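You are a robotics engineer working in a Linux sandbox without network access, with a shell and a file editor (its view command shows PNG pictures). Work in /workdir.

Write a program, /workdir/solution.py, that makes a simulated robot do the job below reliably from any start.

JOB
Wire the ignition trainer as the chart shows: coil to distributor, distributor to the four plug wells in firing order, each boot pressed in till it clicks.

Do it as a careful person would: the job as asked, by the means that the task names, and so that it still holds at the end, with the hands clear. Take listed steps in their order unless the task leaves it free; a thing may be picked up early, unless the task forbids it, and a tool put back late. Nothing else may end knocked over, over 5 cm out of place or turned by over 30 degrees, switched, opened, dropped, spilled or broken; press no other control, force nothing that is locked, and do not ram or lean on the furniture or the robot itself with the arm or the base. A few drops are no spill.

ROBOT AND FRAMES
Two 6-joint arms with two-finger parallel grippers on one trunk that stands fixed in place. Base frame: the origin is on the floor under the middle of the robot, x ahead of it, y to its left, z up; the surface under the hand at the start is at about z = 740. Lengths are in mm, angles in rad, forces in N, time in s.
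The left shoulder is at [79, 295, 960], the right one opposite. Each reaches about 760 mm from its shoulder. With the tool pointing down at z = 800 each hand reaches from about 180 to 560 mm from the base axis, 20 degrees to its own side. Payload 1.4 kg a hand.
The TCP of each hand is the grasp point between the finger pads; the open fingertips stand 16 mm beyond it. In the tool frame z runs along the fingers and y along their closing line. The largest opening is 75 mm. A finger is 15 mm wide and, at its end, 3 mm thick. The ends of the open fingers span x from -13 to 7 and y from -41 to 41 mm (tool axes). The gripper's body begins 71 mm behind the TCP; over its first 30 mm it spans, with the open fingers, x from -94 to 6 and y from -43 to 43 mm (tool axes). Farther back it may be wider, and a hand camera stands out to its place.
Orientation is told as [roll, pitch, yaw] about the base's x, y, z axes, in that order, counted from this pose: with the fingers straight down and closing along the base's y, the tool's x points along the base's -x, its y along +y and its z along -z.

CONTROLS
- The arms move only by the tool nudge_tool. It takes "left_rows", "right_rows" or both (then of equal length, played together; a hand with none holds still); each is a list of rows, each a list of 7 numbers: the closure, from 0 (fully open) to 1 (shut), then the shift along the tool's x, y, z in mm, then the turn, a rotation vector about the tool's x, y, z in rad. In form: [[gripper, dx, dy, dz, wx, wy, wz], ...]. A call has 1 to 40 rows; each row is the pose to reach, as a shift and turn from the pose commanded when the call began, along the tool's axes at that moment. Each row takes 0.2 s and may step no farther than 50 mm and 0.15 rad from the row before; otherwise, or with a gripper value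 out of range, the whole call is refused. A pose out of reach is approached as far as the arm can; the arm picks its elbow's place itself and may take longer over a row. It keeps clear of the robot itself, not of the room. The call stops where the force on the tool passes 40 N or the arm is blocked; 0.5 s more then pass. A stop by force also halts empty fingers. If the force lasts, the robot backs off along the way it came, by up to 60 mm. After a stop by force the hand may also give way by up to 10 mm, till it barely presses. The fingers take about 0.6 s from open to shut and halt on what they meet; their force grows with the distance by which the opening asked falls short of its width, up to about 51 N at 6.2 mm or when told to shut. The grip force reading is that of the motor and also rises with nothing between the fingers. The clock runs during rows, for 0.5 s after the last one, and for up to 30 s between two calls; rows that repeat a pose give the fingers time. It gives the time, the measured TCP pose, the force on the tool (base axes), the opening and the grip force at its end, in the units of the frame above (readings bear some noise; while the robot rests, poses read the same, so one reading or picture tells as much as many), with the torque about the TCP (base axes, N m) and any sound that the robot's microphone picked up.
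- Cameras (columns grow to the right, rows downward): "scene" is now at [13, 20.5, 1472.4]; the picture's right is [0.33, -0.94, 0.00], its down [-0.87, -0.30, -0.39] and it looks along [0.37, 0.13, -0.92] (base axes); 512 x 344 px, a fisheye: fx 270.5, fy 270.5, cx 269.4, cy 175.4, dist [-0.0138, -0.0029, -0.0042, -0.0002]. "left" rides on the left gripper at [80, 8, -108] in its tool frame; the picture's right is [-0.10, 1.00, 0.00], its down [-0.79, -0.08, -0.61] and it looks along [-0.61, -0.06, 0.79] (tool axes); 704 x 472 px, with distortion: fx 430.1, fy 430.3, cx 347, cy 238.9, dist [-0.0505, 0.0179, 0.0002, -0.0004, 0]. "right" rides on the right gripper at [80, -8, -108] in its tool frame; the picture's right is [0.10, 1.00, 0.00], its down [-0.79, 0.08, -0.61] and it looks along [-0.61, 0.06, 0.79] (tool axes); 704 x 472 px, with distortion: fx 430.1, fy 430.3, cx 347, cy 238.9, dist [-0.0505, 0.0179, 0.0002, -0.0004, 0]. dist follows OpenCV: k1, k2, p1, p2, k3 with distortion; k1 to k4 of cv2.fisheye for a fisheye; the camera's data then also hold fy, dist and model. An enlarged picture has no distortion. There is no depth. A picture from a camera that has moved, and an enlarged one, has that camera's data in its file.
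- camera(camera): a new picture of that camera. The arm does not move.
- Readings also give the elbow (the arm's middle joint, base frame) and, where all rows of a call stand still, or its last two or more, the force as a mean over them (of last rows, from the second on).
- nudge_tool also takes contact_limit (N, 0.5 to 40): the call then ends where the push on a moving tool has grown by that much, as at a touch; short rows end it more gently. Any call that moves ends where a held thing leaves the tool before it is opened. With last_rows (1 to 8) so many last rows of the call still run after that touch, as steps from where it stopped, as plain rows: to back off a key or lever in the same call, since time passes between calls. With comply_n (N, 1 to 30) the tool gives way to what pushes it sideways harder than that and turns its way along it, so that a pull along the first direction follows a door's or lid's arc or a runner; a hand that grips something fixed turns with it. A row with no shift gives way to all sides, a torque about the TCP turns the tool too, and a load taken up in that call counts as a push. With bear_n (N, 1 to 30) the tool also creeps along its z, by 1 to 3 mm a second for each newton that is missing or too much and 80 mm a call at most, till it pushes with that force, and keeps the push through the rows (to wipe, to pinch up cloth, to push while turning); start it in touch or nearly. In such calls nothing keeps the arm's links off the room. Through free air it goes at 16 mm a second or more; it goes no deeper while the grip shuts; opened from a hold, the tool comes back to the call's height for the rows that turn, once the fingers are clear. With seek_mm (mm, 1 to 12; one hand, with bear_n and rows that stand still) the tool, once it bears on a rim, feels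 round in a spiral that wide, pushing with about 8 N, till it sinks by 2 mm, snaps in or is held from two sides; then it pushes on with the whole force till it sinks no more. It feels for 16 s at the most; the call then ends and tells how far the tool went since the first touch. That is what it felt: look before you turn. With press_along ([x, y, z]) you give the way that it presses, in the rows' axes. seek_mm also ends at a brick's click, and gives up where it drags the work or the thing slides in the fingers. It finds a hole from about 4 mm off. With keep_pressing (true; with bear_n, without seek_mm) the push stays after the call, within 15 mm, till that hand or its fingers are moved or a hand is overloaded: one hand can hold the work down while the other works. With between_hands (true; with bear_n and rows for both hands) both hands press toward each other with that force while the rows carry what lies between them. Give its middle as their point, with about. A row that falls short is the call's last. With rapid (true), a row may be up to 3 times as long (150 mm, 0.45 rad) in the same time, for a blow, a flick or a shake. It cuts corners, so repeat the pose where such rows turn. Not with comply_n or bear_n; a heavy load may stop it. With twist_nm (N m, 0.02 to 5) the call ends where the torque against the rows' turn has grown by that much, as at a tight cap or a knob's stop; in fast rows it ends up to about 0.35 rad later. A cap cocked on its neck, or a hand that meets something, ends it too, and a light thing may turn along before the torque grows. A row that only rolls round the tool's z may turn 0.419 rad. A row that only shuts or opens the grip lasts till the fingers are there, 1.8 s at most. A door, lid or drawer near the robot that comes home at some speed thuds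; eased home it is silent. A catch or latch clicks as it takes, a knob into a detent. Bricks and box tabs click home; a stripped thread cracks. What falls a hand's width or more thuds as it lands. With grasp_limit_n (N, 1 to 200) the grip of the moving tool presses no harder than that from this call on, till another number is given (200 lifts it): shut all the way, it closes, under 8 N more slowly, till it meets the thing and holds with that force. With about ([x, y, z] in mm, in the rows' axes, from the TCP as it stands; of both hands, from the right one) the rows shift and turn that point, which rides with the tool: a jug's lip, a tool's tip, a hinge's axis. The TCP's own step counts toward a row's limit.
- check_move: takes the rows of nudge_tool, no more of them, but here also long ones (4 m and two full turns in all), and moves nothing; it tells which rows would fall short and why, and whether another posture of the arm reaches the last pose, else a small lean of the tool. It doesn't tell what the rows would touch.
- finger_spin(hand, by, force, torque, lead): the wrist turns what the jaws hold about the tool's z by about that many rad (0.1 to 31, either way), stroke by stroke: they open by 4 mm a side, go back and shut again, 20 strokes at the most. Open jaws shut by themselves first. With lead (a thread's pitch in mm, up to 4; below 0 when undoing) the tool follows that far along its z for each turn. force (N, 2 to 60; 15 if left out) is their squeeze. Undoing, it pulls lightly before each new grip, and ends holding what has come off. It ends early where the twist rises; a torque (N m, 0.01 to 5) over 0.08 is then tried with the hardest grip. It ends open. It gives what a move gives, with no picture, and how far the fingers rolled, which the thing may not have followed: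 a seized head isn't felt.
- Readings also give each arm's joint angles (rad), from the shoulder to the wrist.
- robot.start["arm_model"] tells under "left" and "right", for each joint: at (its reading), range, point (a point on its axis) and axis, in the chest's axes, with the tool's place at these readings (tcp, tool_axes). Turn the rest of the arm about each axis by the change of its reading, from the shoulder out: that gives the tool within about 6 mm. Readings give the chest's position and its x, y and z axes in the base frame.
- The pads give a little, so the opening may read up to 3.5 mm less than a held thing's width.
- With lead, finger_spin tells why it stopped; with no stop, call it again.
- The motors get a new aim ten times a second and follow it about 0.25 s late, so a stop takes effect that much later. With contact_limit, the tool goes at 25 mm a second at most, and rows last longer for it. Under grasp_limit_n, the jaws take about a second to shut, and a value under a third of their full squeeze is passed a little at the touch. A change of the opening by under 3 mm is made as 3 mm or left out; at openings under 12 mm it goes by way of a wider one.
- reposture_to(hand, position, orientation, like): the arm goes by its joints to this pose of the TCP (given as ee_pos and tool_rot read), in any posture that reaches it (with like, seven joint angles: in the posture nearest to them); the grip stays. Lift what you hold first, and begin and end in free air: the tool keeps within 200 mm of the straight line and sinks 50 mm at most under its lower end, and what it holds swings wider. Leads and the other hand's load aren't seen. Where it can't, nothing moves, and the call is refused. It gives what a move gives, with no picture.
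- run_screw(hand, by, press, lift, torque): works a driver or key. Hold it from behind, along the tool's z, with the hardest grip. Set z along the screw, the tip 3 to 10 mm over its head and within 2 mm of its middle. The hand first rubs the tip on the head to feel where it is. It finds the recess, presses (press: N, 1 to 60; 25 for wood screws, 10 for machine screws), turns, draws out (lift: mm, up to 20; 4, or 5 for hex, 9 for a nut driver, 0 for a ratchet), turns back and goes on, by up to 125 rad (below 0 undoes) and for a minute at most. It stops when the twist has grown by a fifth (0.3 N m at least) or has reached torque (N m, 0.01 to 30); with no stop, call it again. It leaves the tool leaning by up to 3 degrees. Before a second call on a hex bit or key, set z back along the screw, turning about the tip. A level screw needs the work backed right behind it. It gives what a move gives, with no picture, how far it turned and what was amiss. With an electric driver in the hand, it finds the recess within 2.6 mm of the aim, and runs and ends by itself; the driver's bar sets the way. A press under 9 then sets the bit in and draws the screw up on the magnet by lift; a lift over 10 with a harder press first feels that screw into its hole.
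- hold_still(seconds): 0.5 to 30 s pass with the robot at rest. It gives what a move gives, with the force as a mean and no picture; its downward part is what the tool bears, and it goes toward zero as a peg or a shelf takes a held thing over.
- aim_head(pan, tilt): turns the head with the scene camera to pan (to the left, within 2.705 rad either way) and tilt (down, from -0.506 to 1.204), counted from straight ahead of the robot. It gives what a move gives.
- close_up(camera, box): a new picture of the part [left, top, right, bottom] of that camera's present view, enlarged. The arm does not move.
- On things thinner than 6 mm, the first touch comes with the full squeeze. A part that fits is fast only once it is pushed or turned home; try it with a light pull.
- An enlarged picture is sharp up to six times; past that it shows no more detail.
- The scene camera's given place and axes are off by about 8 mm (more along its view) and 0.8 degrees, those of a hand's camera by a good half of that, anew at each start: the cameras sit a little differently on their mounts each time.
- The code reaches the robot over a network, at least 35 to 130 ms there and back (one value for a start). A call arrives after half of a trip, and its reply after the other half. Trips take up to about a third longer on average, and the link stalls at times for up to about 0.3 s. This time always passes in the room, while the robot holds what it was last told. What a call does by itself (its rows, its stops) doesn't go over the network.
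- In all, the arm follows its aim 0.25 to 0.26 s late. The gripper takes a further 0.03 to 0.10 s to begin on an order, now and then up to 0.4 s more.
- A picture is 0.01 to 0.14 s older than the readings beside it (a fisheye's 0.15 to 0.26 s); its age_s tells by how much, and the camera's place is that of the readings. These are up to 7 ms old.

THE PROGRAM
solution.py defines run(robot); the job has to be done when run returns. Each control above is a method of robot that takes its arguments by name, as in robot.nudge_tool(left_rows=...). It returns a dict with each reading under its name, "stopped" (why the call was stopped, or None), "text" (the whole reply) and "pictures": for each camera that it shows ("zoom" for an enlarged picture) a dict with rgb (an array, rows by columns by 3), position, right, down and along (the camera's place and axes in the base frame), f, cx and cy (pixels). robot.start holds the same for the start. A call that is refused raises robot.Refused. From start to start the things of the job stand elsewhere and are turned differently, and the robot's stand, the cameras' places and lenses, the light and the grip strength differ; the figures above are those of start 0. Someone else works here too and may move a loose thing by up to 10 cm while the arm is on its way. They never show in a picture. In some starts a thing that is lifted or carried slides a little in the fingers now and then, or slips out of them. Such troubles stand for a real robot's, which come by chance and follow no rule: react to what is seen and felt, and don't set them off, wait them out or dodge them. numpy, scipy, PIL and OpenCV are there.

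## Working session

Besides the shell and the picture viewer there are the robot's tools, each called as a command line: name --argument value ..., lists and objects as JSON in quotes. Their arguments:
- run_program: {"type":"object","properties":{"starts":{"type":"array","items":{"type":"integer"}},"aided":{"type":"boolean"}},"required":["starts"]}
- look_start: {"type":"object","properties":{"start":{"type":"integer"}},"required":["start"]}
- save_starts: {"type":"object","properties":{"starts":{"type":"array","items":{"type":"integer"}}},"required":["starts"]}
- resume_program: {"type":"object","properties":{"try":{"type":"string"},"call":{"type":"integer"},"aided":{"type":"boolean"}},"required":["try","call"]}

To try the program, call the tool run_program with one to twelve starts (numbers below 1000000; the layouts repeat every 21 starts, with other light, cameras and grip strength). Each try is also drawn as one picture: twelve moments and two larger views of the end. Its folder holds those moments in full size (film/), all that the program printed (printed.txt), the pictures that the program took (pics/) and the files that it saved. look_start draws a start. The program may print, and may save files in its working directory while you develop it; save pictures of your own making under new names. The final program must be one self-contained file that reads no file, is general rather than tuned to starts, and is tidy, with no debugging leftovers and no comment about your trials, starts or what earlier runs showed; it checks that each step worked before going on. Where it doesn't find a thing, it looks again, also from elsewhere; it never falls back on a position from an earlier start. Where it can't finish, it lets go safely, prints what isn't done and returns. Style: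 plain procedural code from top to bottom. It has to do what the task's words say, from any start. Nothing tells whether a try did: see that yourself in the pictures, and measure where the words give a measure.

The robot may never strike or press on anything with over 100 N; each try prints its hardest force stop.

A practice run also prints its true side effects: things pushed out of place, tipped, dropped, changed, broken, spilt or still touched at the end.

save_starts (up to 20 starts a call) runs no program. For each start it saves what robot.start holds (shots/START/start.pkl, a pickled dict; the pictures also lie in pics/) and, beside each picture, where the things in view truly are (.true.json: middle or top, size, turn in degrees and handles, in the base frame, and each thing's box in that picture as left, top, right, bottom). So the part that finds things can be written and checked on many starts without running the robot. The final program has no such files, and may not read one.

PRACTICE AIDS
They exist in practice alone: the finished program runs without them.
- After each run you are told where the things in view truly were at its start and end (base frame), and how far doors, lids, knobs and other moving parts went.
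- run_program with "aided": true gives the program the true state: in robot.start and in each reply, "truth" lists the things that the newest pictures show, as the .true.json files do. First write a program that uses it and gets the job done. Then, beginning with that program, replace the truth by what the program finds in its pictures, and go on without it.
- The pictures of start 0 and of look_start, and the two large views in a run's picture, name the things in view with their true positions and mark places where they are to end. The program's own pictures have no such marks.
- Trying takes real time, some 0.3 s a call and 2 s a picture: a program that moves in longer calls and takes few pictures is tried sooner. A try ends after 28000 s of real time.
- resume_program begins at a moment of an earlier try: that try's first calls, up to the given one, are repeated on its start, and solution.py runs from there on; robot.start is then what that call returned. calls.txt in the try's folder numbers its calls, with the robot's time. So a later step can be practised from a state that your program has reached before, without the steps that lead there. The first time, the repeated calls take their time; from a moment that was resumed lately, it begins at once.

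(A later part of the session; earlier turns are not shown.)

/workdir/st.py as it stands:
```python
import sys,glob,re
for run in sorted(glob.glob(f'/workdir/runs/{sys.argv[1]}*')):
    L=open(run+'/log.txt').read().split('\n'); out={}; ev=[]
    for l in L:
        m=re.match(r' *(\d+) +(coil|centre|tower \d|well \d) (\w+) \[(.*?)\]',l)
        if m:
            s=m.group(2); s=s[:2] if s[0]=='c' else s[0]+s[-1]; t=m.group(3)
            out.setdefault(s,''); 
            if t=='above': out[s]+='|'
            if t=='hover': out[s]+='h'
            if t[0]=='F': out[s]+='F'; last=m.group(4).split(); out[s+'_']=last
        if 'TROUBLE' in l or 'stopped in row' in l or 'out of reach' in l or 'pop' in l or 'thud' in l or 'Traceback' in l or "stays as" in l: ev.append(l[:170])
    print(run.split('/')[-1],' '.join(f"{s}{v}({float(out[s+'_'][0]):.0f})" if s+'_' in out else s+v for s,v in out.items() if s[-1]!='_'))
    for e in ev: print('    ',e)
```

run_program --starts '[210,211,212,213,214,215,216]'

```text
start 210: the program ran to its end; ended at 961 s after 549 calls; force stops 0; side effects: none; picture: runs/058_start210/film.png
truly, at the start (base frame, mm): blue coil lead middle [303.0, 210.0, 745.0]; short boot middle [275.0, 355.0, 749.0], turned 11.0 degrees; short boot middle [331.0, 65.0, 749.0], turned -170.0 degrees; shortest red lead middle [343.0, -200.0, 745.0]; short boot middle [338.0, -33.0, 749.0], turned 3.0 degrees; long boot middle [350.0, -378.0, 749.0], turned -178.0 degrees; short red lead middle [272.0, 0.0, 747.0]; short boot middle [201.0, 198.0, 749.0], turned 13.0 degrees; long boot middle [299.0, -220.0, 749.0], turned -180.0 degrees; long red lead middle [251.0, -10.0, 744.0]; short boot middle [246.0, 263.0, 749.0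], turned 2.0 degrees; long boot middle [255.0, -293.0, 749.0], turned -179.0 degrees; longest red lead middle [216.0, 82.0, 744.0]; short boot middle [220.0, 405.0, 749.0], turned 145.0 degrees; long boot middle [212.0, -251.0, 749.0], turned -1.0 degrees
truly, at the end (base frame, mm): blue coil lead middle [455.0, 227.0, 934.0]; short boot middle [445.0, 278.0, 851.0], turned -28.0 degrees; short boot middle [446.0, 173.0, 857.0], turned -166.0 degrees; shortest red lead middle [441.0, 102.0, 924.0]; short boot middle [420.0, 149.0, 843.0], turned 1.0 degrees; long boot middle [445.0, 47.0, 812.0], turned -130.0 degrees; short red lead middle [444.0, 47.0, 938.0]; short boot middle [469.0, 148.0, 843.0], turned 4.0 degrees; long boot middle [445.0, -41.0, 812.0], turned -142.0 degrees; long red lead middle [431.0, 34.0, 954.0]; short boot middle [420.0, 197.0, 843.0], turned 53.0 degrees; long boot middle [445.0, -128.0, 812.0], turned -139.0 degrees; longest red lead middle [434.0, -7.0, 959.0]; short boot middle [469.0, 198.0, 843.0], turned -44.0 degrees; long boot middle [445.0, -217.0, 812.0], turned 82.0 degrees; thermostat carton middle [275.0, 685.0, 754.0], turned -84.0 degrees
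All five leads are plugged in.

start 211: the program ran to its end; ended at 1166 s after 751 calls; force stops 1, the hardest at 40 N; side effects: none; picture: runs/058_start211/film.png
truly, at the start (base frame, mm): blue coil lead middle [386.0, 318.0, 745.0]; short boot middle [382.0, 466.0, 749.0], turned 2.0 degrees; short boot middle [390.0, 171.0, 749.0], turned -179.0 degrees; shortest red lead middle [375.0, -79.0, 745.0]; short boot middle [368.0, 88.0, 749.0], turned 4.0 degrees; long boot middle [384.0, -257.0, 749.0], turned -177.0 degrees; short red lead middle [342.0, 118.0, 745.0]; short boot middle [346.0, 330.0, 749.0], turned 5.0 degrees; long boot middle [337.0, -105.0, 749.0], turned 152.0 degrees; long red lead middle [308.0, 80.0, 744.0]; short boot middle [308.0, 353.0, 749.0], turned 2.0 degrees; long boot middle [308.0, -203.0, 749.0], turned 180.0 degrees; longest red lead middle [261.0, 176.0, 744.0]; short boot middle [273.0, 498.0, 749.0], turned 98.0 degrees; long boot middle [248.0, -157.0, 749.0], turned -2.0 degrees
truly, at the end (base frame, mm): blue coil lead middle [507.0, 277.0, 934.0]; short boot middle [496.0, 223.0, 857.0], turned 31.0 degrees; short boot middle [496.0, 328.0, 851.0], turned 128.0 degrees; shortest red lead middle [501.0, 153.0, 921.0]; short boot middle [471.0, 199.0, 843.0], turned -36.0 degrees; long boot middle [495.0, 97.0, 812.0], turned -161.0 degrees; short red lead middle [499.0, 101.0, 939.0]; short boot middle [520.0, 198.0, 843.0], turned 9.0 degrees; long boot middle [495.0, 9.0, 812.0], turned -146.0 degrees; long red lead middle [490.0, 80.0, 953.0]; short boot middle [471.0, 248.0, 843.0], turned -35.0 degrees; long boot middle [495.0, -79.0, 812.0], turned 122.0 degrees; longest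 red lead middle [486.0, 46.0, 963.0]; long boot middle [495.0, -167.0, 812.0], turned -151.0 degrees; thermostat carton middle [325.0, 735.0, 754.0], turned -84.0 degrees; oil seal carton middle [425.0, 732.0, 749.0], turned -95.0 degrees
Setback: a hanging boot does not come to rest.
All five leads are plugged in.

start 212: the program ran to its end; ended at 1014 s after 595 calls; force stops 0; side effects: none; picture: runs/058_start212/film.png
truly, at the start (base frame, mm): blue coil lead middle [322.0, 165.0, 745.0]; short boot middle [302.0, 311.0, 749.0], turned -172.0 degrees; short boot middle [341.0, 18.0, 749.0], turned 8.0 degrees; shortest red lead middle [347.0, -313.0, 745.0]; short boot middle [328.0, -147.0, 749.0], turned 8.0 degrees; long boot middle [370.0, -490.0, 749.0], turned -173.0 degrees; short red lead middle [267.0, -119.0, 748.0]; short boot middle [208.0, 84.0, 750.0], turned -72.0 degrees; long boot middle [297.0, -340.0, 749.0], turned -180.0 degrees; long red lead middle [264.0, -98.0, 744.0]; short boot middle [302.0, 171.0, 749.0], turned -14.0 degrees; long boot middle [276.0, -379.0, 749.0], turned -173.0 degrees; longest red lead middle [237.0, -157.0, 744.0]; short boot middle [224.0, 166.0, 749.0], turned 19.0 degrees; long boot middle [253.0, -489.0, 749.0], turned 5.0 degrees
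truly, at the end (base frame, mm): blue coil lead middle [455.0, 126.0, 934.0]; short boot middle [446.0, 177.0, 851.0], turned -52.0 degrees; short boot middle [446.0, 73.0, 857.0], turned -148.0 degrees; shortest red lead middle [448.0, 5.0, 922.0]; short boot middle [420.0, 49.0, 843.0], turned -20.0 degrees; long boot middle [445.0, -53.0, 812.0], turned -116.0 degrees; short red lead middle [451.0, -52.0, 939.0]; short boot middle [470.0, 48.0, 843.0], turned 18.0 degrees; long boot middle [445.0, -141.0, 812.0], turned -150.0 degrees; long red lead middle [442.0, -71.0, 953.0]; short boot middle [421.0, 98.0, 843.0], turned -39.0 degrees; long boot middle [445.0, -229.0, 812.0], turned 127.0 degrees; longest red lead middle [431.0, -104.0, 957.0]; long boot middle [445.0, -317.0, 812.0], turned 77.0 degrees; thermostat carton middle [275.0, 585.0, 754.0], turned -84.0 degrees; brown kit box left front ear middle [245.0, 749.0, 741.0], turned to -0.0 degrees (shut 90.0, open 0.0)
truly, parts that move: brown kit box left front ear turns from 90 (shut) to 0 (open) degrees: -0 at the start, -0 to -0 on the way, -0 at the end
All five leads are plugged in.

start 213: the program ran to its end; ended at 954 s after 533 calls; force stops 0; side effects: none; picture: runs/058_start213/film.png
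truly, at the start (base frame, mm): blue coil lead middle [365.0, 195.0, 745.0]; short boot middle [351.0, 342.0, 749.0], turned 6.0 degrees; short boot middle [378.0, 48.0, 749.0], turned -175.0 degrees; shortest red lead middle [403.0, -184.0, 745.0]; short boot middle [392.0, -17.0, 749.0], turned 5.0 degrees; long boot middle [416.0, -362.0, 749.0], turned -176.0 degrees; short red lead middle [344.0, 27.0, 745.0]; short boot middle [338.0, 239.0, 749.0], turned 9.0 degrees; long boot middle [350.0, -196.0, 749.0], turned 6.0 degrees; long red lead middle [310.0, 29.0, 744.0]; short boot middle [312.0, 301.0, 749.0], turned 1.0 degrees; long boot middle [307.0, -254.0, 749.0], turned 179.0 degrees; longest red lead middle [263.0, 129.0, 744.0]; short boot middle [278.0, 451.0, 749.0], turned 97.0 degrees; long boot middle [247.0, -204.0, 749.0], turned -3.0 degrees
truly, at the end (base frame, mm): blue coil lead middle [505.0, 227.0, 934.0]; short boot middle [495.0, 277.0, 851.0], turned -28.0 degrees; short boot middle [496.0, 173.0, 857.0], turned -152.0 degrees; shortest red lead middle [499.0, 103.0, 921.0]; short boot middle [470.0, 149.0, 843.0], turned -22.0 degrees; long boot middle [495.0, 47.0, 812.0], turned -112.0 degrees; short red lead middle [499.0, 51.0, 938.0]; short boot middle [520.0, 148.0, 843.0], turned 13.0 degrees; long boot middle [495.0, -41.0, 812.0], turned -148.0 degrees; long red lead middle [488.0, 29.0, 954.0]; short boot middle [470.0, 198.0, 843.0], turned -37.0 degrees; long boot middle [495.0, -129.0, 812.0], turned 133.0 degrees; longest red lead middle [482.0, -4.0, 958.0]; long boot middle [495.0, -217.0, 812.0], turned 84.0 degrees; thermostat carton middle [325.0, 685.0, 754.0], turned -84.0 degrees; oil seal carton middle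 [425.0, 682.0, 749.0], turned -95.0 degrees
All five leads are plugged in.

start 214: the program ran to its end; ended at 989 s after 587 calls; force stops 1, the hardest at 40 N; side effects: none; picture: runs/058_start214/film.png
truly, at the start (base frame, mm): blue coil lead middle [388.0, 171.0, 745.0]; short boot middle [390.0, 319.0, 749.0], turned 0.0 degrees; short boot middle [385.0, 24.0, 749.0], turned 178.0 degrees; shortest red lead middle [371.0, -234.0, 745.0]; short boot middle [387.0, -67.0, 749.0], turned -5.0 degrees; long boot middle [343.0, -410.0, 749.0], turned 169.0 degrees; short red lead middle [330.0, -63.0, 748.0]; short boot middle [362.0, 146.0, 749.0], turned 177.0 degrees; long boot middle [274.0, -279.0, 749.0], turned -26.0 degrees; long red lead middle [326.0, -14.0, 744.0]; short boot middle [339.0, 259.0, 749.0], turned 1.0 degrees; long boot middle [313.0, -296.0, 749.0], turned 177.0 degrees; longest red lead middle [281.0, 61.0, 744.0]; short boot middle [308.0, 383.0, 749.0], turned 132.0 degrees; long boot middle [252.0, -271.0, 749.0], turned 22.0 degrees
truly, at the end (base frame, mm): blue coil lead middle [503.0, 128.0, 935.0]; short boot middle [496.0, 73.0, 857.0], turned 29.0 degrees; short boot middle [495.0, 177.0, 851.0], turned 133.0 degrees; shortest red lead middle [499.0, 6.0, 921.0]; short boot middle [470.0, 49.0, 843.0], turned 11.0 degrees; long boot middle [496.0, -53.0, 812.0], turned -145.0 degrees; short red lead middle [500.0, -50.0, 939.0]; short boot middle [519.0, 48.0, 843.0], turned 13.0 degrees; long boot middle [495.0, -141.0, 812.0], turned -146.0 degrees; long red lead middle [499.0, -71.0, 953.0]; short boot middle [471.0, 98.0, 843.0], turned -36.0 degrees; long boot middle [495.0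, -229.0, 812.0], turned 141.0 degrees; longest red lead middle [475.0, -105.0, 955.0]; long boot middle [495.0, -317.0, 812.0], turned 86.0 degrees; thermostat carton middle [325.0, 585.0, 754.0], turned -84.0 degrees; brown kit box left front ear middle [295.0, 749.0, 741.0], turned to -0.0 degrees (shut 90.0, open 0.0)
truly, parts that move: brown kit box left front ear turns from 90 (shut) to 0 (open) degrees: -0 at the start, -0 to -0 on the way, -0 at the end
All five leads are plugged in.

start 215: the program ran to its end; ended at 1014 s after 581 calls; force stops 1, the hardest at 40 N; side effects: none; picture: runs/058_start215/film.png
truly, at the start (base frame, mm): blue coil lead middle [345.0, 169.0, 745.0]; short boot middle [311.0, 312.0, 749.0], turned 13.0 degrees; short boot middle [381.0, 26.0, 749.0], turned -166.0 degrees; shortest red lead middle [384.0, -209.0, 745.0]; short boot middle [394.0, -42.0, 749.0], turned 1.0 degrees; long boot middle [375.0, -387.0, 749.0], turned -2.0 degrees; short red lead middle [361.0, -73.0, 748.0]; short boot middle [380.0, 138.0, 749.0], turned 174.0 degrees; long boot middle [367.0, -295.0, 749.0], turned 3.0 degrees; long red lead middle [313.0, -45.0, 744.0]; short boot middle [318.0, 228.0, 749.0], turned 0.0 degrees; long boot middle [313.0, -328.0, 749.0], turned 180.0 degrees; longest red lead middle [283.0, 81.0, 744.0]; short boot middle [303.0, 403.0, 749.0], turned 170.0 degrees; long boot middle [262.0, -251.0, 749.0], turned -3.0 degrees
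truly, at the end (base frame, mm): blue coil lead middle [507.0, 175.0, 934.0]; short boot middle [496.0, 227.0, 851.0], turned -23.0 degrees; short boot middle [496.0, 123.0, 857.0], turned -177.0 degrees; shortest red lead middle [497.0, 52.0, 920.0]; short boot middle [470.0, 99.0, 843.0], turned 130.0 degrees; long boot middle [495.0, -3.0, 812.0], turned 112.0 degrees; short red lead middle [494.0, -2.0, 939.0]; short boot middle [520.0, 98.0, 843.0], turned -61.0 degrees; long boot middle [495.0, -91.0, 812.0], turned -40.0 degrees; long red lead middle [489.0, -20.0, 953.0]; short boot middle [470.0, 148.0, 843.0], turned -21.0 degrees; long boot middle [495.0, -179.0, 812.0], turned 109.0 degrees; longest red lead middle [485.0, -55.0, 959.0]; long boot middle [495.0, -267.0, 812.0], turned 77.0 degrees; thermostat carton middle [325.0, 635.0, 754.0], turned -84.0 degrees; brown kit box left front ear middle [295.0, 799.0, 741.0], turned to -0.0 degrees (shut 90.0, open 0.0)
truly, parts that move: brown kit box left front ear turns from 90 (shut) to 0 (open) degrees: -0 at the start, -0 to -0 on the way, -0 at the end
All five leads are plugged in.

start 216: the program ran to its end; ended at 1077 s after 588 calls; force stops 0; side effects: none; picture: runs/058_start216/film.png
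truly, at the start (base frame, mm): blue coil lead middle [354.0, 230.0, 745.0]; short boot middle [324.0, 374.0, 749.0], turned 8.0 degrees; short boot middle [400.0, 90.0, 749.0], turned -156.0 degrees; shortest red lead middle [337.0, -164.0, 751.0]; short boot middle [377.0, -1.0, 749.0], turned 169.0 degrees; long boot middle [298.0, -338.0, 749.0], turned -14.0 degrees; short red lead middle [442.0, 38.0, 782.0]; short boot middle [400.0, 244.0, 749.0], turned -171.0 degrees; long boot middle [491.0, -177.0, 805.0], turned 9.0 degrees; long red lead middle [349.0, -67.0, 748.0]; short boot middle [318.0, 205.0, 749.0], turned -171.0 degrees; long boot middle [381.0, -348.0, 749.0], turned 4.0 degrees; longest red lead middle [276.0, 58.0, 744.0]; short boot middle [261.0, 380.0, 749.0], turned 5.0 degrees; long boot middle [291.0, -275.0, 749.0], turned -178.0 degrees
truly, at the end (base frame, mm): blue coil lead middle [506.0, 226.0, 934.0]; short boot middle [495.0, 278.0, 851.0], turned -24.0 degrees; short boot middle [496.0, 173.0, 857.0], turned -175.0 degrees; shortest red lead middle [490.0, 97.0, 923.0]; short boot middle [470.0, 149.0, 843.0], turned -173.0 degrees; long boot middle [495.0, 47.0, 812.0], turned 36.0 degrees; short red lead middle [495.0, 50.0, 938.0]; short boot middle [520.0, 148.0, 843.0], turned 150.0 degrees; long boot middle [495.0, -41.0, 812.0], turned 51.0 degrees; long red lead middle [487.0, 30.0, 953.0]; short boot middle [470.0, 198.0, 843.0], turned -29.0 degrees; long boot middle [495.0, -129.0, 812.0], turned 118.0 degrees; longest red lead middle [484.0, -5.0, 959.0]; long boot middle [495.0, -217.0, 812.0], turned 93.0 degrees; thermostat carton middle [325.0, 685.0, 754.0], turned -84.0 degrees; oil seal carton middle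 [425.0, 682.0, 749.0], turned -95.0 degrees
Setback: the left hand holds its boot badly.
All five leads are plugged in.
```

```bash
cd /workdir; python st.py 058 | cut -c1-230; grep -B32 "does not come to rest" runs/058_start211/log.txt | cut -c1-130 | head -60
```

```text
058_start210 ce|hF(0) co|hF(1) w1|hF(3) t1|hF(0) w3|hF(1) t3|hF(-2) w4|hhF(3) t4|hF(-1) w2|hF(4) t2|hF(0)
058_start211 ce|hF(2) co|hF(2) w1|hhhhF(1) t1|hF(-0) w3|hhFhhF(-0) t3|hF(-1) w4|hF(3) t4|hF(-0) w2|hF(2) t2|hF(1)
      319   ! nudge_tool stopped in row 15 (right hand): the force on the tool passed its limit at 40 N (the readings are from after the stop); the commanded pose is now the m
      398 TROUBLE a hanging boot does not come to rest [k143]
058_start212 ce|hF(-1) co|hF(2) w1|hF(2) t1|hF(2) w3|hF(2) t3|hF(-1) w4|hF(3) t4|hF(-0) w2|hF(3) t2|hF(0)
058_start213 ce|hF(0) co|hF(1) w1|hhF(3) t1|hF(-0) w3|hhF(4) t3|hF(2) w4|hF(4) t4|hF(-1) w2|hF(3) t2|hF(0)
058_start214 ce|hF(-1) co|hF(1) w1|hF(3) t1|hF(0) w3|hhF(2) t3|hF(-1) w4|hF(3) t4|hF(-1) w2|hF(4) t2|hF(1)
       81   ! nudge_tool stopped in row 13 (right hand): the force on the tool passed its limit at 40 N (the readings are from after the stop); the commanded pose is now the m
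058_start215 ce|hF(0) co|hF(1) w1|hF(3) t1|hF(1) w3|hF(2) t3|hF(-1) w4|hF(2) t4|hF(-0) w2|hF(4) t2|hF(0)
       48   ! nudge_tool stopped in row 12 (right hand): the force on the tool passed its limit at 40 N (the readings are from after the stop); the commanded pose is now the m
058_start216 ce|hF(0) co|hF(2) w1|hF(4) t1|hF(0) w3|hF(3) t3|hF(0) w4|hF(2) t4|hF(-0) w2|hF(4) t2|hF(1)
      150 TROUBLE the left hand holds its boot badly [k41]
 363 at grip [ 0.02 -0.1  -4.34] [-0.  0.  0.] 
 364 opening 10.3 58.6 
 365 STEP lead 3 ['left'] 572.4 
 366 hoist 0.75 [ 364.68  158.56 1286.87] [-0.01 -0.03 -1.  ] [ 0.95  0.16 -0.27] 0.4 
 366 haul 0.0 45.99 66.18 [ 75.45 120.3 ] 0.09 
 369 held left 0.74 [27.07 -0.92 26.03] 60.94 -0.01 0.44 10.3 [k129]
 369 grip left 10.99 0.97 
 372 spot 0.95 [8.54 2.88 3.94] [ 0.01 -0.   -1.  ] [k130]
 374 spot 0.99 [0.57 3.65 0.94] [ 0.02 -0.03 -1.  ] [k131]
 374 hanging 0.0 599.9 
 376 spot 0.9 [ 0.83  9.25 -2.88] [ 0.02 -0.04 -1.  ] [k132]
 376 hanging 3.1 601.6 
 378 spot 1.0 [0.8  6.13 0.55] [ 0.03 -0.02 -1.  ] [k133]
 378 hanging 0.0 606.8 
 380 spot 1.0 [0.77 6.06 0.69] [ 0.03 -0.02 -1.  ] [k134]
 380 hanging 0.08 608.5 
 382 spot 0.9 [ 0.75  8.56 -2.75] [ 0.02 -0.03 -1.  ] [k135]
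 382 hanging 2.56 610.1 
 384 spot 0.9 [ 0.69  8.91 -2.73] [ 0.02 -0.03 -1.  ] [k136]
 384 hanging 0.0 614.8 
 386 spot 1.0 [0.61 5.97 0.77] [ 0.03 -0.02 -1.  ] [k137]
 386 hanging 2.15 616.4 
 388 spot 1.0 [0.68 5.97 0.84] [ 0.03 -0.02 -1.  ] [k138]
 388 hanging 2.86 618.1 
 390 spot 0.93 [ 0.77  5.55 -2.32] [ 0.02  0.03 -1.  ] [k139]
 390 hanging 0.0 623.0 
 392 spot 0.99 [0.53 6.68 0.8 ] [ 0.03 -0.02 -1.  ] [k140]
 392 hanging 1.89 624.4 
 394 spot 0.9 [ 0.51  8.95 -2.72] [ 0.02 -0.02 -1.  ] [k141]
 394 hanging 2.71 625.8 
 396 spot 0.99 [0.54 6.68 0.9 ] [ 0.02 -0.02 -1.  ] [k142]
 396 hanging 0.0 630.4 
 398 TROUBLE a hanging boot does not come to rest [k143]
```

run_program --starts '[217,218,219,220,221,222,223]'

```text
start 217: the program ran to its end; ended at 1076 s after 631 calls; force stops 1, the hardest at 40 N; side effects: none; picture: runs/059_start217/film.png
truly, at the start (base frame, mm): blue coil lead middle [377.0, 31.0, 745.0]; short boot middle [377.0, 179.0, 749.0], turned 1.0 degrees; short boot middle [378.0, -116.0, 749.0], turned 180.0 degrees; shortest red lead middle [407.0, -361.0, 745.0]; short boot middle [389.0, -194.0, 749.0], turned 10.0 degrees; long boot middle [425.0, -538.0, 749.0], turned -174.0 degrees; short red lead middle [356.0, -83.0, 747.0]; short boot middle [347.0, 128.0, 749.0], turned -3.0 degrees; long boot middle [414.0, -296.0, 754.0], turned -26.0 degrees; long red lead middle [301.0, -123.0, 747.0]; short boot middle [310.0, 149.0, 749.0], turned 176.0 degrees; long boot middle [332.0, -401.0, 749.0], turned 12.0 degrees; longest red lead middle [292.0, -161.0, 746.0]; short boot middle [274.0, 160.0, 749.0], turned -179.0 degrees; long boot middle [342.0, -489.0, 749.0], turned 14.0 degrees
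truly, at the end (base frame, mm): blue coil lead middle [505.0, 77.0, 934.0]; short boot middle [496.0, 127.0, 851.0], turned -26.0 degrees; short boot middle [495.0, 23.0, 857.0], turned -177.0 degrees; shortest red lead middle [501.0, -47.0, 920.0]; short boot middle [470.0, -1.0, 843.0], turned 11.0 degrees; long boot middle [496.0, -103.0, 812.0], turned 151.0 degrees; short red lead middle [502.0, -101.0, 940.0]; short boot middle [520.0, -2.0, 843.0], turned 3.0 degrees; long boot middle [495.0, -191.0, 812.0], turned -140.0 degrees; long red lead middle [495.0, -121.0, 953.0]; short boot middle [471.0, 48.0, 843.0], turned -49.0 degrees; long boot middle [495.0, -279.0, 812.0], turned 145.0 degrees; longest red lead middle [482.0, -154.0, 957.0]; long boot middle [495.0, -367.0, 812.0], turned 101.0 degrees; thermostat carton middle [325.0, 535.0, 754.0], turned -84.0 degrees; brown kit box left front ear middle [295.0, 699.0, 741.0], turned to -0.0 degrees (shut 90.0, open 0.0)
truly, parts that move: brown kit box left front ear turns from 90 (shut) to 0 (open) degrees: -0 at the start, -0 to -0 on the way, -0 at the end
Setback: the right hand holds its boot badly.
All five leads are plugged in.

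start 218: the program ran to its end; ended at 1070 s after 660 calls; force stops 0; side effects: none; picture: runs/059_start218/film.png
truly, at the start (base frame, mm): blue coil lead middle [427.0, 233.0, 745.0]; short boot middle [415.0, 380.0, 749.0], turned 6.0 degrees; short boot middle [439.0, 86.0, 749.0], turned -176.0 degrees; shortest red lead middle [397.0, -237.0, 745.0]; short boot middle [442.0, -76.0, 749.0], turned -15.0 degrees; long boot middle [358.0, -411.0, 749.0], turned 169.0 degrees; short red lead middle [430.0, -98.0, 751.0]; short boot middle [393.0, 111.0, 749.0], turned -170.0 degrees; long boot middle [475.0, -316.0, 759.0], turned 20.0 degrees; long red lead middle [358.0, -20.0, 744.0]; short boot middle [358.0, 253.0, 749.0], turned 2.0 degrees; long boot middle [358.0, -303.0, 749.0], turned 180.0 degrees; longest red lead middle [311.0, 57.0, 744.0]; short boot middle [313.0, 379.0, 749.0], turned 100.0 degrees; long boot middle [310.0, -276.0, 749.0], turned 0.0 degrees
truly, at the end (base frame, mm): blue coil lead middle [555.0, 176.0, 934.0]; short boot middle [545.0, 227.0, 851.0], turned -34.0 degrees; short boot middle [545.0, 123.0, 857.0], turned -160.0 degrees; shortest red lead middle [549.0, 55.0, 921.0]; short boot middle [520.0, 99.0, 843.0], turned -8.0 degrees; long boot middle [545.0, -3.0, 812.0], turned -128.0 degrees; short red lead middle [549.0, 1.0, 938.0]; short boot middle [570.0, 98.0, 843.0], turned 16.0 degrees; long boot middle [545.0, -91.0, 812.0], turned -150.0 degrees; long red lead middle [543.0, -21.0, 953.0]; short boot middle [520.0, 148.0, 843.0], turned -29.0 degrees; long boot middle [545.0, -178.0, 812.0], turned 120.0 degrees; longest red lead middle [531.0, -54.0, 958.0]; long boot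 middle [545.0, -266.0, 812.0], turned 105.0 degrees; thermostat carton middle [375.0, 635.0, 754.0], turned -84.0 degrees; brown kit box left front ear middle [345.0, 799.0, 741.0], turned to -0.0 degrees (shut 90.0, open 0.0)
truly, parts that move: brown kit box left side turns from 90 (shut) to 0 (open) degrees: 0 at the start, 0 to 0 on the way, 0 at the end; brown kit box left front ear turns from 90 (shut) to 0 (open) degrees: -0 at the start, -0 to -0 on the way, -0 at the end
Setback: the right hand has missed a boot.
All five leads are plugged in.

start 219: the program ran to its end; ended at 956 s after 550 calls; force stops 0; side effects: none; picture: runs/059_start219/film.png
truly, at the start (base frame, mm): blue coil lead middle [378.0, 213.0, 745.0]; short boot middle [374.0, 360.0, 749.0], turned 2.0 degrees; short boot middle [381.0, 65.0, 749.0], turned -179.0 degrees; shortest red lead middle [408.0, -257.0, 745.0]; short boot middle [383.0, -92.0, 749.0], turned 10.0 degrees; long boot middle [436.0, -433.0, 749.0], turned -171.0 degrees; short red lead middle [349.0, -87.0, 745.0]; short boot middle [354.0, 125.0, 749.0], turned 6.0 degrees; long boot middle [343.0, -310.0, 749.0], turned 3.0 degrees; long red lead middle [311.0, 53.0, 744.0]; short boot middle [309.0, 326.0, 749.0], turned 2.0 degrees; long boot middle [313.0, -230.0, 749.0], turned -180.0 degrees; longest red lead middle [259.0, 19.0, 744.0]; short boot middle [266.0, 342.0, 749.0], turned 99.0 degrees; long boot middle [251.0, -314.0, 749.0], turned -2.0 degrees
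truly, at the end (base frame, mm): blue coil lead middle [505.0, 175.0, 934.0]; short boot middle [496.0, 123.0, 857.0], turned 43.0 degrees; short boot middle [496.0, 227.0, 851.0], turned 126.0 degrees; shortest red lead middle [498.0, 55.0, 921.0]; short boot middle [470.0, 99.0, 843.0], turned -22.0 degrees; long boot middle [495.0, -3.0, 812.0], turned -112.0 degrees; short red lead middle [500.0, 0.0, 939.0]; short boot middle [520.0, 98.0, 843.0], turned 11.0 degrees; long boot middle [495.0, -91.0, 812.0], turned -146.0 degrees; long red lead middle [488.0, -19.0, 953.0]; short boot middle [470.0, 148.0, 843.0], turned -39.0 degrees; long boot middle [495.0, -178.0, 812.0], turned 130.0 degrees; longest red lead middle [484.0, -54.0, 958.0]; long boot middle [495.0, -267.0, 812.0], turned 83.0 degrees; thermostat carton middle [325.0, 635.0, 754.0], turned -84.0 degrees; oil seal carton middle [425.0, 632.0, 749.0], turned -95.0 degrees
truly, parts that move: brown kit box left front ear turns from 90 (shut) to 0 (open) degrees: -0 at the start, -0 to -0 on the way, -0 at the end
All five leads are plugged in.

start 220: the program ran to its end; ended at 1020 s after 681 calls; force stops 0; side effects: none; picture: runs/059_start220/film.png
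truly, at the start (base frame, mm): blue coil lead middle [399.0, 235.0, 745.0]; short boot middle [402.0, 382.0, 749.0], turned 0.0 degrees; short boot middle [397.0, 87.0, 749.0], turned 179.0 degrees; shortest red lead middle [390.0, -176.0, 745.0]; short boot middle [384.0, -9.0, 749.0], turned 4.0 degrees; long boot middle [398.0, -354.0, 749.0], turned -178.0 degrees; short red lead middle [354.0, 22.0, 745.0]; short boot middle [350.0, 234.0, 749.0], turned 7.0 degrees; long boot middle [357.0, -201.0, 749.0], turned 154.0 degrees; long red lead middle [304.0, 16.0, 744.0]; short boot middle [296.0, 288.0, 749.0], turned 3.0 degrees; long boot middle [312.0, -267.0, 749.0], turned -179.0 degrees; longest red lead middle [253.0, 62.0, 744.0]; short boot middle [260.0, 384.0, 749.0], turned 99.0 degrees; long boot middle [246.0, -271.0, 749.0], turned -1.0 degrees; wiring chart middle [721.0, -64.0, 873.0], turned -86.0 degrees
truly, at the end (base frame, mm): blue coil lead middle [504.0, 226.0, 934.0]; short boot middle [495.0, 277.0, 851.0], turned -28.0 degrees; short boot middle [495.0, 173.0, 857.0], turned -153.0 degrees; shortest red lead middle [493.0, 103.0, 923.0]; short boot middle [470.0, 149.0, 843.0], turned 1.0 degrees; long boot middle [495.0, 47.0, 812.0], turned -130.0 degrees; short red lead middle [497.0, 49.0, 938.0]; short boot middle [520.0, 148.0, 843.0], turned 10.0 degrees; long boot middle [495.0, -41.0, 812.0], turned -145.0 degrees; long red lead middle [491.0, 29.0, 953.0]; short boot middle [470.0, 198.0, 843.0], turned -31.0 degrees; long boot middle [495.0, -128.0, 812.0], turned 122.0 degrees; longest red lead middle [481.0, -4.0, 957.0]; long boot middle [495.0, -217.0, 812.0], turned 84.0 degrees; thermostat carton middle [325.0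, 685.0, 754.0], turned -84.0 degrees; oil seal carton middle [425.0, 682.0, 749.0], turned -95.0 degrees
truly, parts that move: brown kit box left front ear turns from 90 (shut) to 0 (open) degrees: -0 at the start, -0 to -0 on the way, -0 at the end
All five leads are plugged in.

start 221: the program ran to its end; ended at 856 s after 513 calls; force stops 0; side effects: none; picture: runs/059_start221/film.png
truly, at the start (base frame, mm): blue coil lead middle [374.0, 151.0, 745.0]; short boot middle [376.0, 299.0, 749.0], turned 0.0 degrees; short boot middle [372.0, 4.0, 749.0], turned 179.0 degrees; shortest red lead middle [362.0, -229.0, 745.0]; short boot middle [369.0, -62.0, 749.0], turned -1.0 degrees; long boot middle [356.0, -407.0, 749.0], turned 178.0 degrees; short red lead middle [340.0, -79.0, 745.0]; short boot middle [334.0, 133.0, 749.0], turned 9.0 degrees; long boot middle [345.0, -302.0, 749.0], turned 7.0 degrees; long red lead middle [311.0, 26.0, 744.0]; short boot middle [323.0, 298.0, 749.0], turned -1.0 degrees; long boot middle [299.0, -257.0, 749.0], turned 177.0 degrees; longest red lead middle [244.0, -29.0, 744.0]; short boot middle [244.0, 293.0, 749.0], turned 100.0 degrees; long boot middle [245.0, -362.0, 749.0], turned 0.0 degrees
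truly, at the end (base frame, mm): blue coil lead middle [506.0, 126.0, 934.0]; short boot middle [495.0, 177.0, 851.0], turned -39.0 degrees; short boot middle [496.0, 73.0, 857.0], turned -156.0 degrees; shortest red lead middle [500.0, 5.0, 920.0]; short boot middle [470.0, 49.0, 843.0], turned 5.0 degrees; long boot middle [495.0, -53.0, 812.0], turned -130.0 degrees; short red lead middle [499.0, -48.0, 939.0]; short boot middle [520.0, 48.0, 843.0], turned 10.0 degrees; long boot middle [495.0, -141.0, 812.0], turned -143.0 degrees; long red lead middle [489.0, -70.0, 953.0]; short boot middle [470.0, 98.0, 843.0], turned -34.0 degrees; long boot middle [495.0, -229.0, 812.0], turned 123.0 degrees; longest red lead middle [483.0, -104.0, 958.0]; long boot middle [495.0, -317.0, 812.0], turned 97.0 degrees; thermostat carton middle [325.0, 585.0, 754.0], turned -84.0 degrees; brown kit box left front ear middle [295.0, 749.0, 741.0], turned to -0.0 degrees (shut 90.0, open 0.0)
truly, parts that move: brown kit box left front ear turns from 90 (shut) to 0 (open) degrees: -0 at the start, -0 to -0 on the way, -0 at the end
All five leads are plugged in.

start 222: the program ran to its end; ended at 1132 s after 717 calls; force stops 1, the hardest at 40 N; side effects: none; picture: runs/059_start222/film.png
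truly, at the start (base frame, mm): blue coil lead middle [437.0, 251.0, 745.0]; short boot middle [439.0, 399.0, 749.0], turned 0.0 degrees; short boot middle [435.0, 104.0, 749.0], turned 179.0 degrees; shortest red lead middle [416.0, -133.0, 745.0]; short boot middle [458.0, 29.0, 749.0], turned -15.0 degrees; long boot middle [389.0, -309.0, 749.0], turned 174.0 degrees; short red lead middle [413.0, 29.0, 748.0]; short boot middle [376.0, 239.0, 749.0], turned 6.0 degrees; long boot middle [452.0, -191.0, 749.0], turned -170.0 degrees; long red lead middle [362.0, 36.0, 744.0]; short boot middle [365.0, 308.0, 749.0], turned 1.0 degrees; long boot middle [358.0, -247.0, 749.0], turned 179.0 degrees; longest red lead middle [312.0, 59.0, 744.0]; short boot middle [319.0, 381.0, 749.0], turned 99.0 degrees; long boot middle [305.0, -274.0, 749.0], turned -1.0 degrees
truly, at the end (base frame, mm): blue coil lead middle [555.0, 227.0, 934.0]; short boot middle [546.0, 173.0, 857.0], turned 31.0 degrees; short boot middle [545.0, 278.0, 851.0], turned 142.0 degrees; shortest red lead middle [543.0, 103.0, 923.0]; short boot middle [520.0, 149.0, 843.0], turned 4.0 degrees; long boot middle [545.0, 47.0, 812.0], turned -131.0 degrees; short red lead middle [548.0, 47.0, 938.0]; short boot middle [570.0, 148.0, 843.0], turned 26.0 degrees; long boot middle [545.0, -41.0, 812.0], turned -159.0 degrees; long red lead middle [542.0, 30.0, 954.0]; short boot middle [521.0, 198.0, 843.0], turned -40.0 degrees; long boot middle [545.0, -129.0, 812.0], turned 146.0 degrees; longest red lead middle [532.0, -4.0, 958.0]; long boot middle [545.0, -217.0, 812.0], turned 104.0 degrees; thermostat carton middle [375.0, 685.0, 754.0], turned -84.0 degrees; oil seal carton middle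 [475.0, 682.0, 749.0], turned -95.0 degrees
Setback: the right hand has taken its boot badly.
All five leads are plugged in.

start 223: the program ran to its end; ended at 892 s after 557 calls; force stops 1, the hardest at 40 N; side effects: none; picture: runs/059_start223/film.png
truly, at the start (base frame, mm): blue coil lead middle [401.0, 202.0, 745.0]; short boot middle [412.0, 349.0, 749.0], turned -4.0 degrees; short boot middle [389.0, 55.0, 749.0], turned 175.0 degrees; shortest red lead middle [368.0, -246.0, 745.0]; short boot middle [380.0, -79.0, 749.0], turned -2.0 degrees; long boot middle [354.0, -423.0, 749.0], turned -6.0 degrees; short red lead middle [348.0, -79.0, 745.0]; short boot middle [353.0, 133.0, 749.0], turned 171.0 degrees; long boot middle [324.0, -301.0, 749.0], turned -8.0 degrees; long red lead middle [316.0, -11.0, 744.0]; short boot middle [336.0, 261.0, 749.0], turned -2.0 degrees; long boot middle [295.0, -293.0, 749.0], turned 175.0 degrees; longest red lead middle [266.0, -46.0, 744.0]; short boot middle [250.0, 276.0, 749.0], turned 83.0 degrees; long boot middle [283.0, -379.0, 749.0], turned 3.0 degrees
truly, at the end (base frame, mm): blue coil lead middle [504.0, 126.0, 935.0]; short boot middle [496.0, 73.0, 857.0], turned 32.0 degrees; short boot middle [495.0, 177.0, 851.0], turned 129.0 degrees; shortest red lead middle [500.0, 5.0, 921.0]; short boot middle [470.0, 49.0, 843.0], turned -9.0 degrees; long boot middle [496.0, -53.0, 812.0], turned -125.0 degrees; short red lead middle [499.0, -49.0, 939.0]; short boot middle [520.0, 48.0, 843.0], turned 3.0 degrees; long boot middle [495.0, -141.0, 812.0], turned -144.0 degrees; long red lead middle [499.0, -70.0, 952.0]; short boot middle [471.0, 98.0, 843.0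], turned -26.0 degrees; long boot middle [495.0, -229.0, 812.0], turned 117.0 degrees; longest red lead middle [479.0, -103.0, 956.0]; long boot middle [495.0, -317.0, 812.0], turned 86.0 degrees; thermostat carton middle [325.0, 585.0, 754.0], turned -84.0 degrees; brown kit box left front ear middle [295.0, 749.0, 741.0], turned to -0.0 degrees (shut 90.0, open 0.0)
truly, parts that move: brown kit box left front ear turns from 90 (shut) to 0 (open) degrees: -0 at the start, -0 to -0 on the way, -0 at the end
All five leads are plugged in.
```

```bash
cd /workdir; python st.py 059 | cut -c1-230
```

```text
059_start217 ce|hF(-1) co|hF(1) w1|hF(3) t1|hF(-0) w3|hhF(1) t3|hF(-1) w4|hF(1) t4|hF(-0) w2|hF(3) t2|hF(0)
      156   ! nudge_tool stopped in row 7 (right hand): the force on the tool passed its limit at 40 N (the readings are from after the stop); the commanded pose is now the me
      165 TROUBLE the right hand holds its boot badly [k40]
059_start218 ce|hF(0) co|hF(1) w1|hF(2) t1|hF(1) w3|hhF(-1) t3|hF(-1) w4|hF(2) t4|hF(-1) w2|hF(3) t2|hF(0)
      438 TROUBLE the right hand has missed a boot [k131]
059_start219 ce|hF(0) co|hF(1) w1|hhF(0) t1|hF(1) w3|hhF(3) t3|hF(-0) w4|hhF(2) t4|hF(-0) w2|hF(3) t2|hF(-0)
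059_start220 ce|hF(0) co|hF(0) w1|hhhhF(3) t1|hF(0) w3|hhF(1) t3|hF(-1) w4|hF(2) t4|hF(-1) w2|hF(3) t2|hF(0)
059_start221 ce|hF(-0) co|hF(1) w1|hFF(3) t1|hF(1) w3|hF(2) t3|hF(-1) w4|hF(2) t4|hF(-1) w2|hF(2) t2|hF(1)
059_start222 ce|hF(-0) co|hF(2) w1|hF(3) t1|hF(-0) w3|hF(3) t3|hF(-0) w4|hF(3) t4|hF(-0) w2|hF(3) t2|hhhF(0)
      207   ! nudge_tool stopped in row 15 (right hand): the force on the tool passed its limit at 40 N (the readings are from after the stop); the commanded pose is now the m
      364 TROUBLE the right hand has taken its boot badly [k97]
059_start223 ce|hF(0) co|hF(0) w1|hF(2) t1|hF(1) w3|hF(1) t3|hF(-1) w4|hF(4) t4|hF(-1) w2|hF(3) t2|hF(0)
      109   ! nudge_tool stopped in row 15 (left hand): the force on the tool passed its limit at 40 N (the readings are from after the stop); the commanded pose is now the me
```

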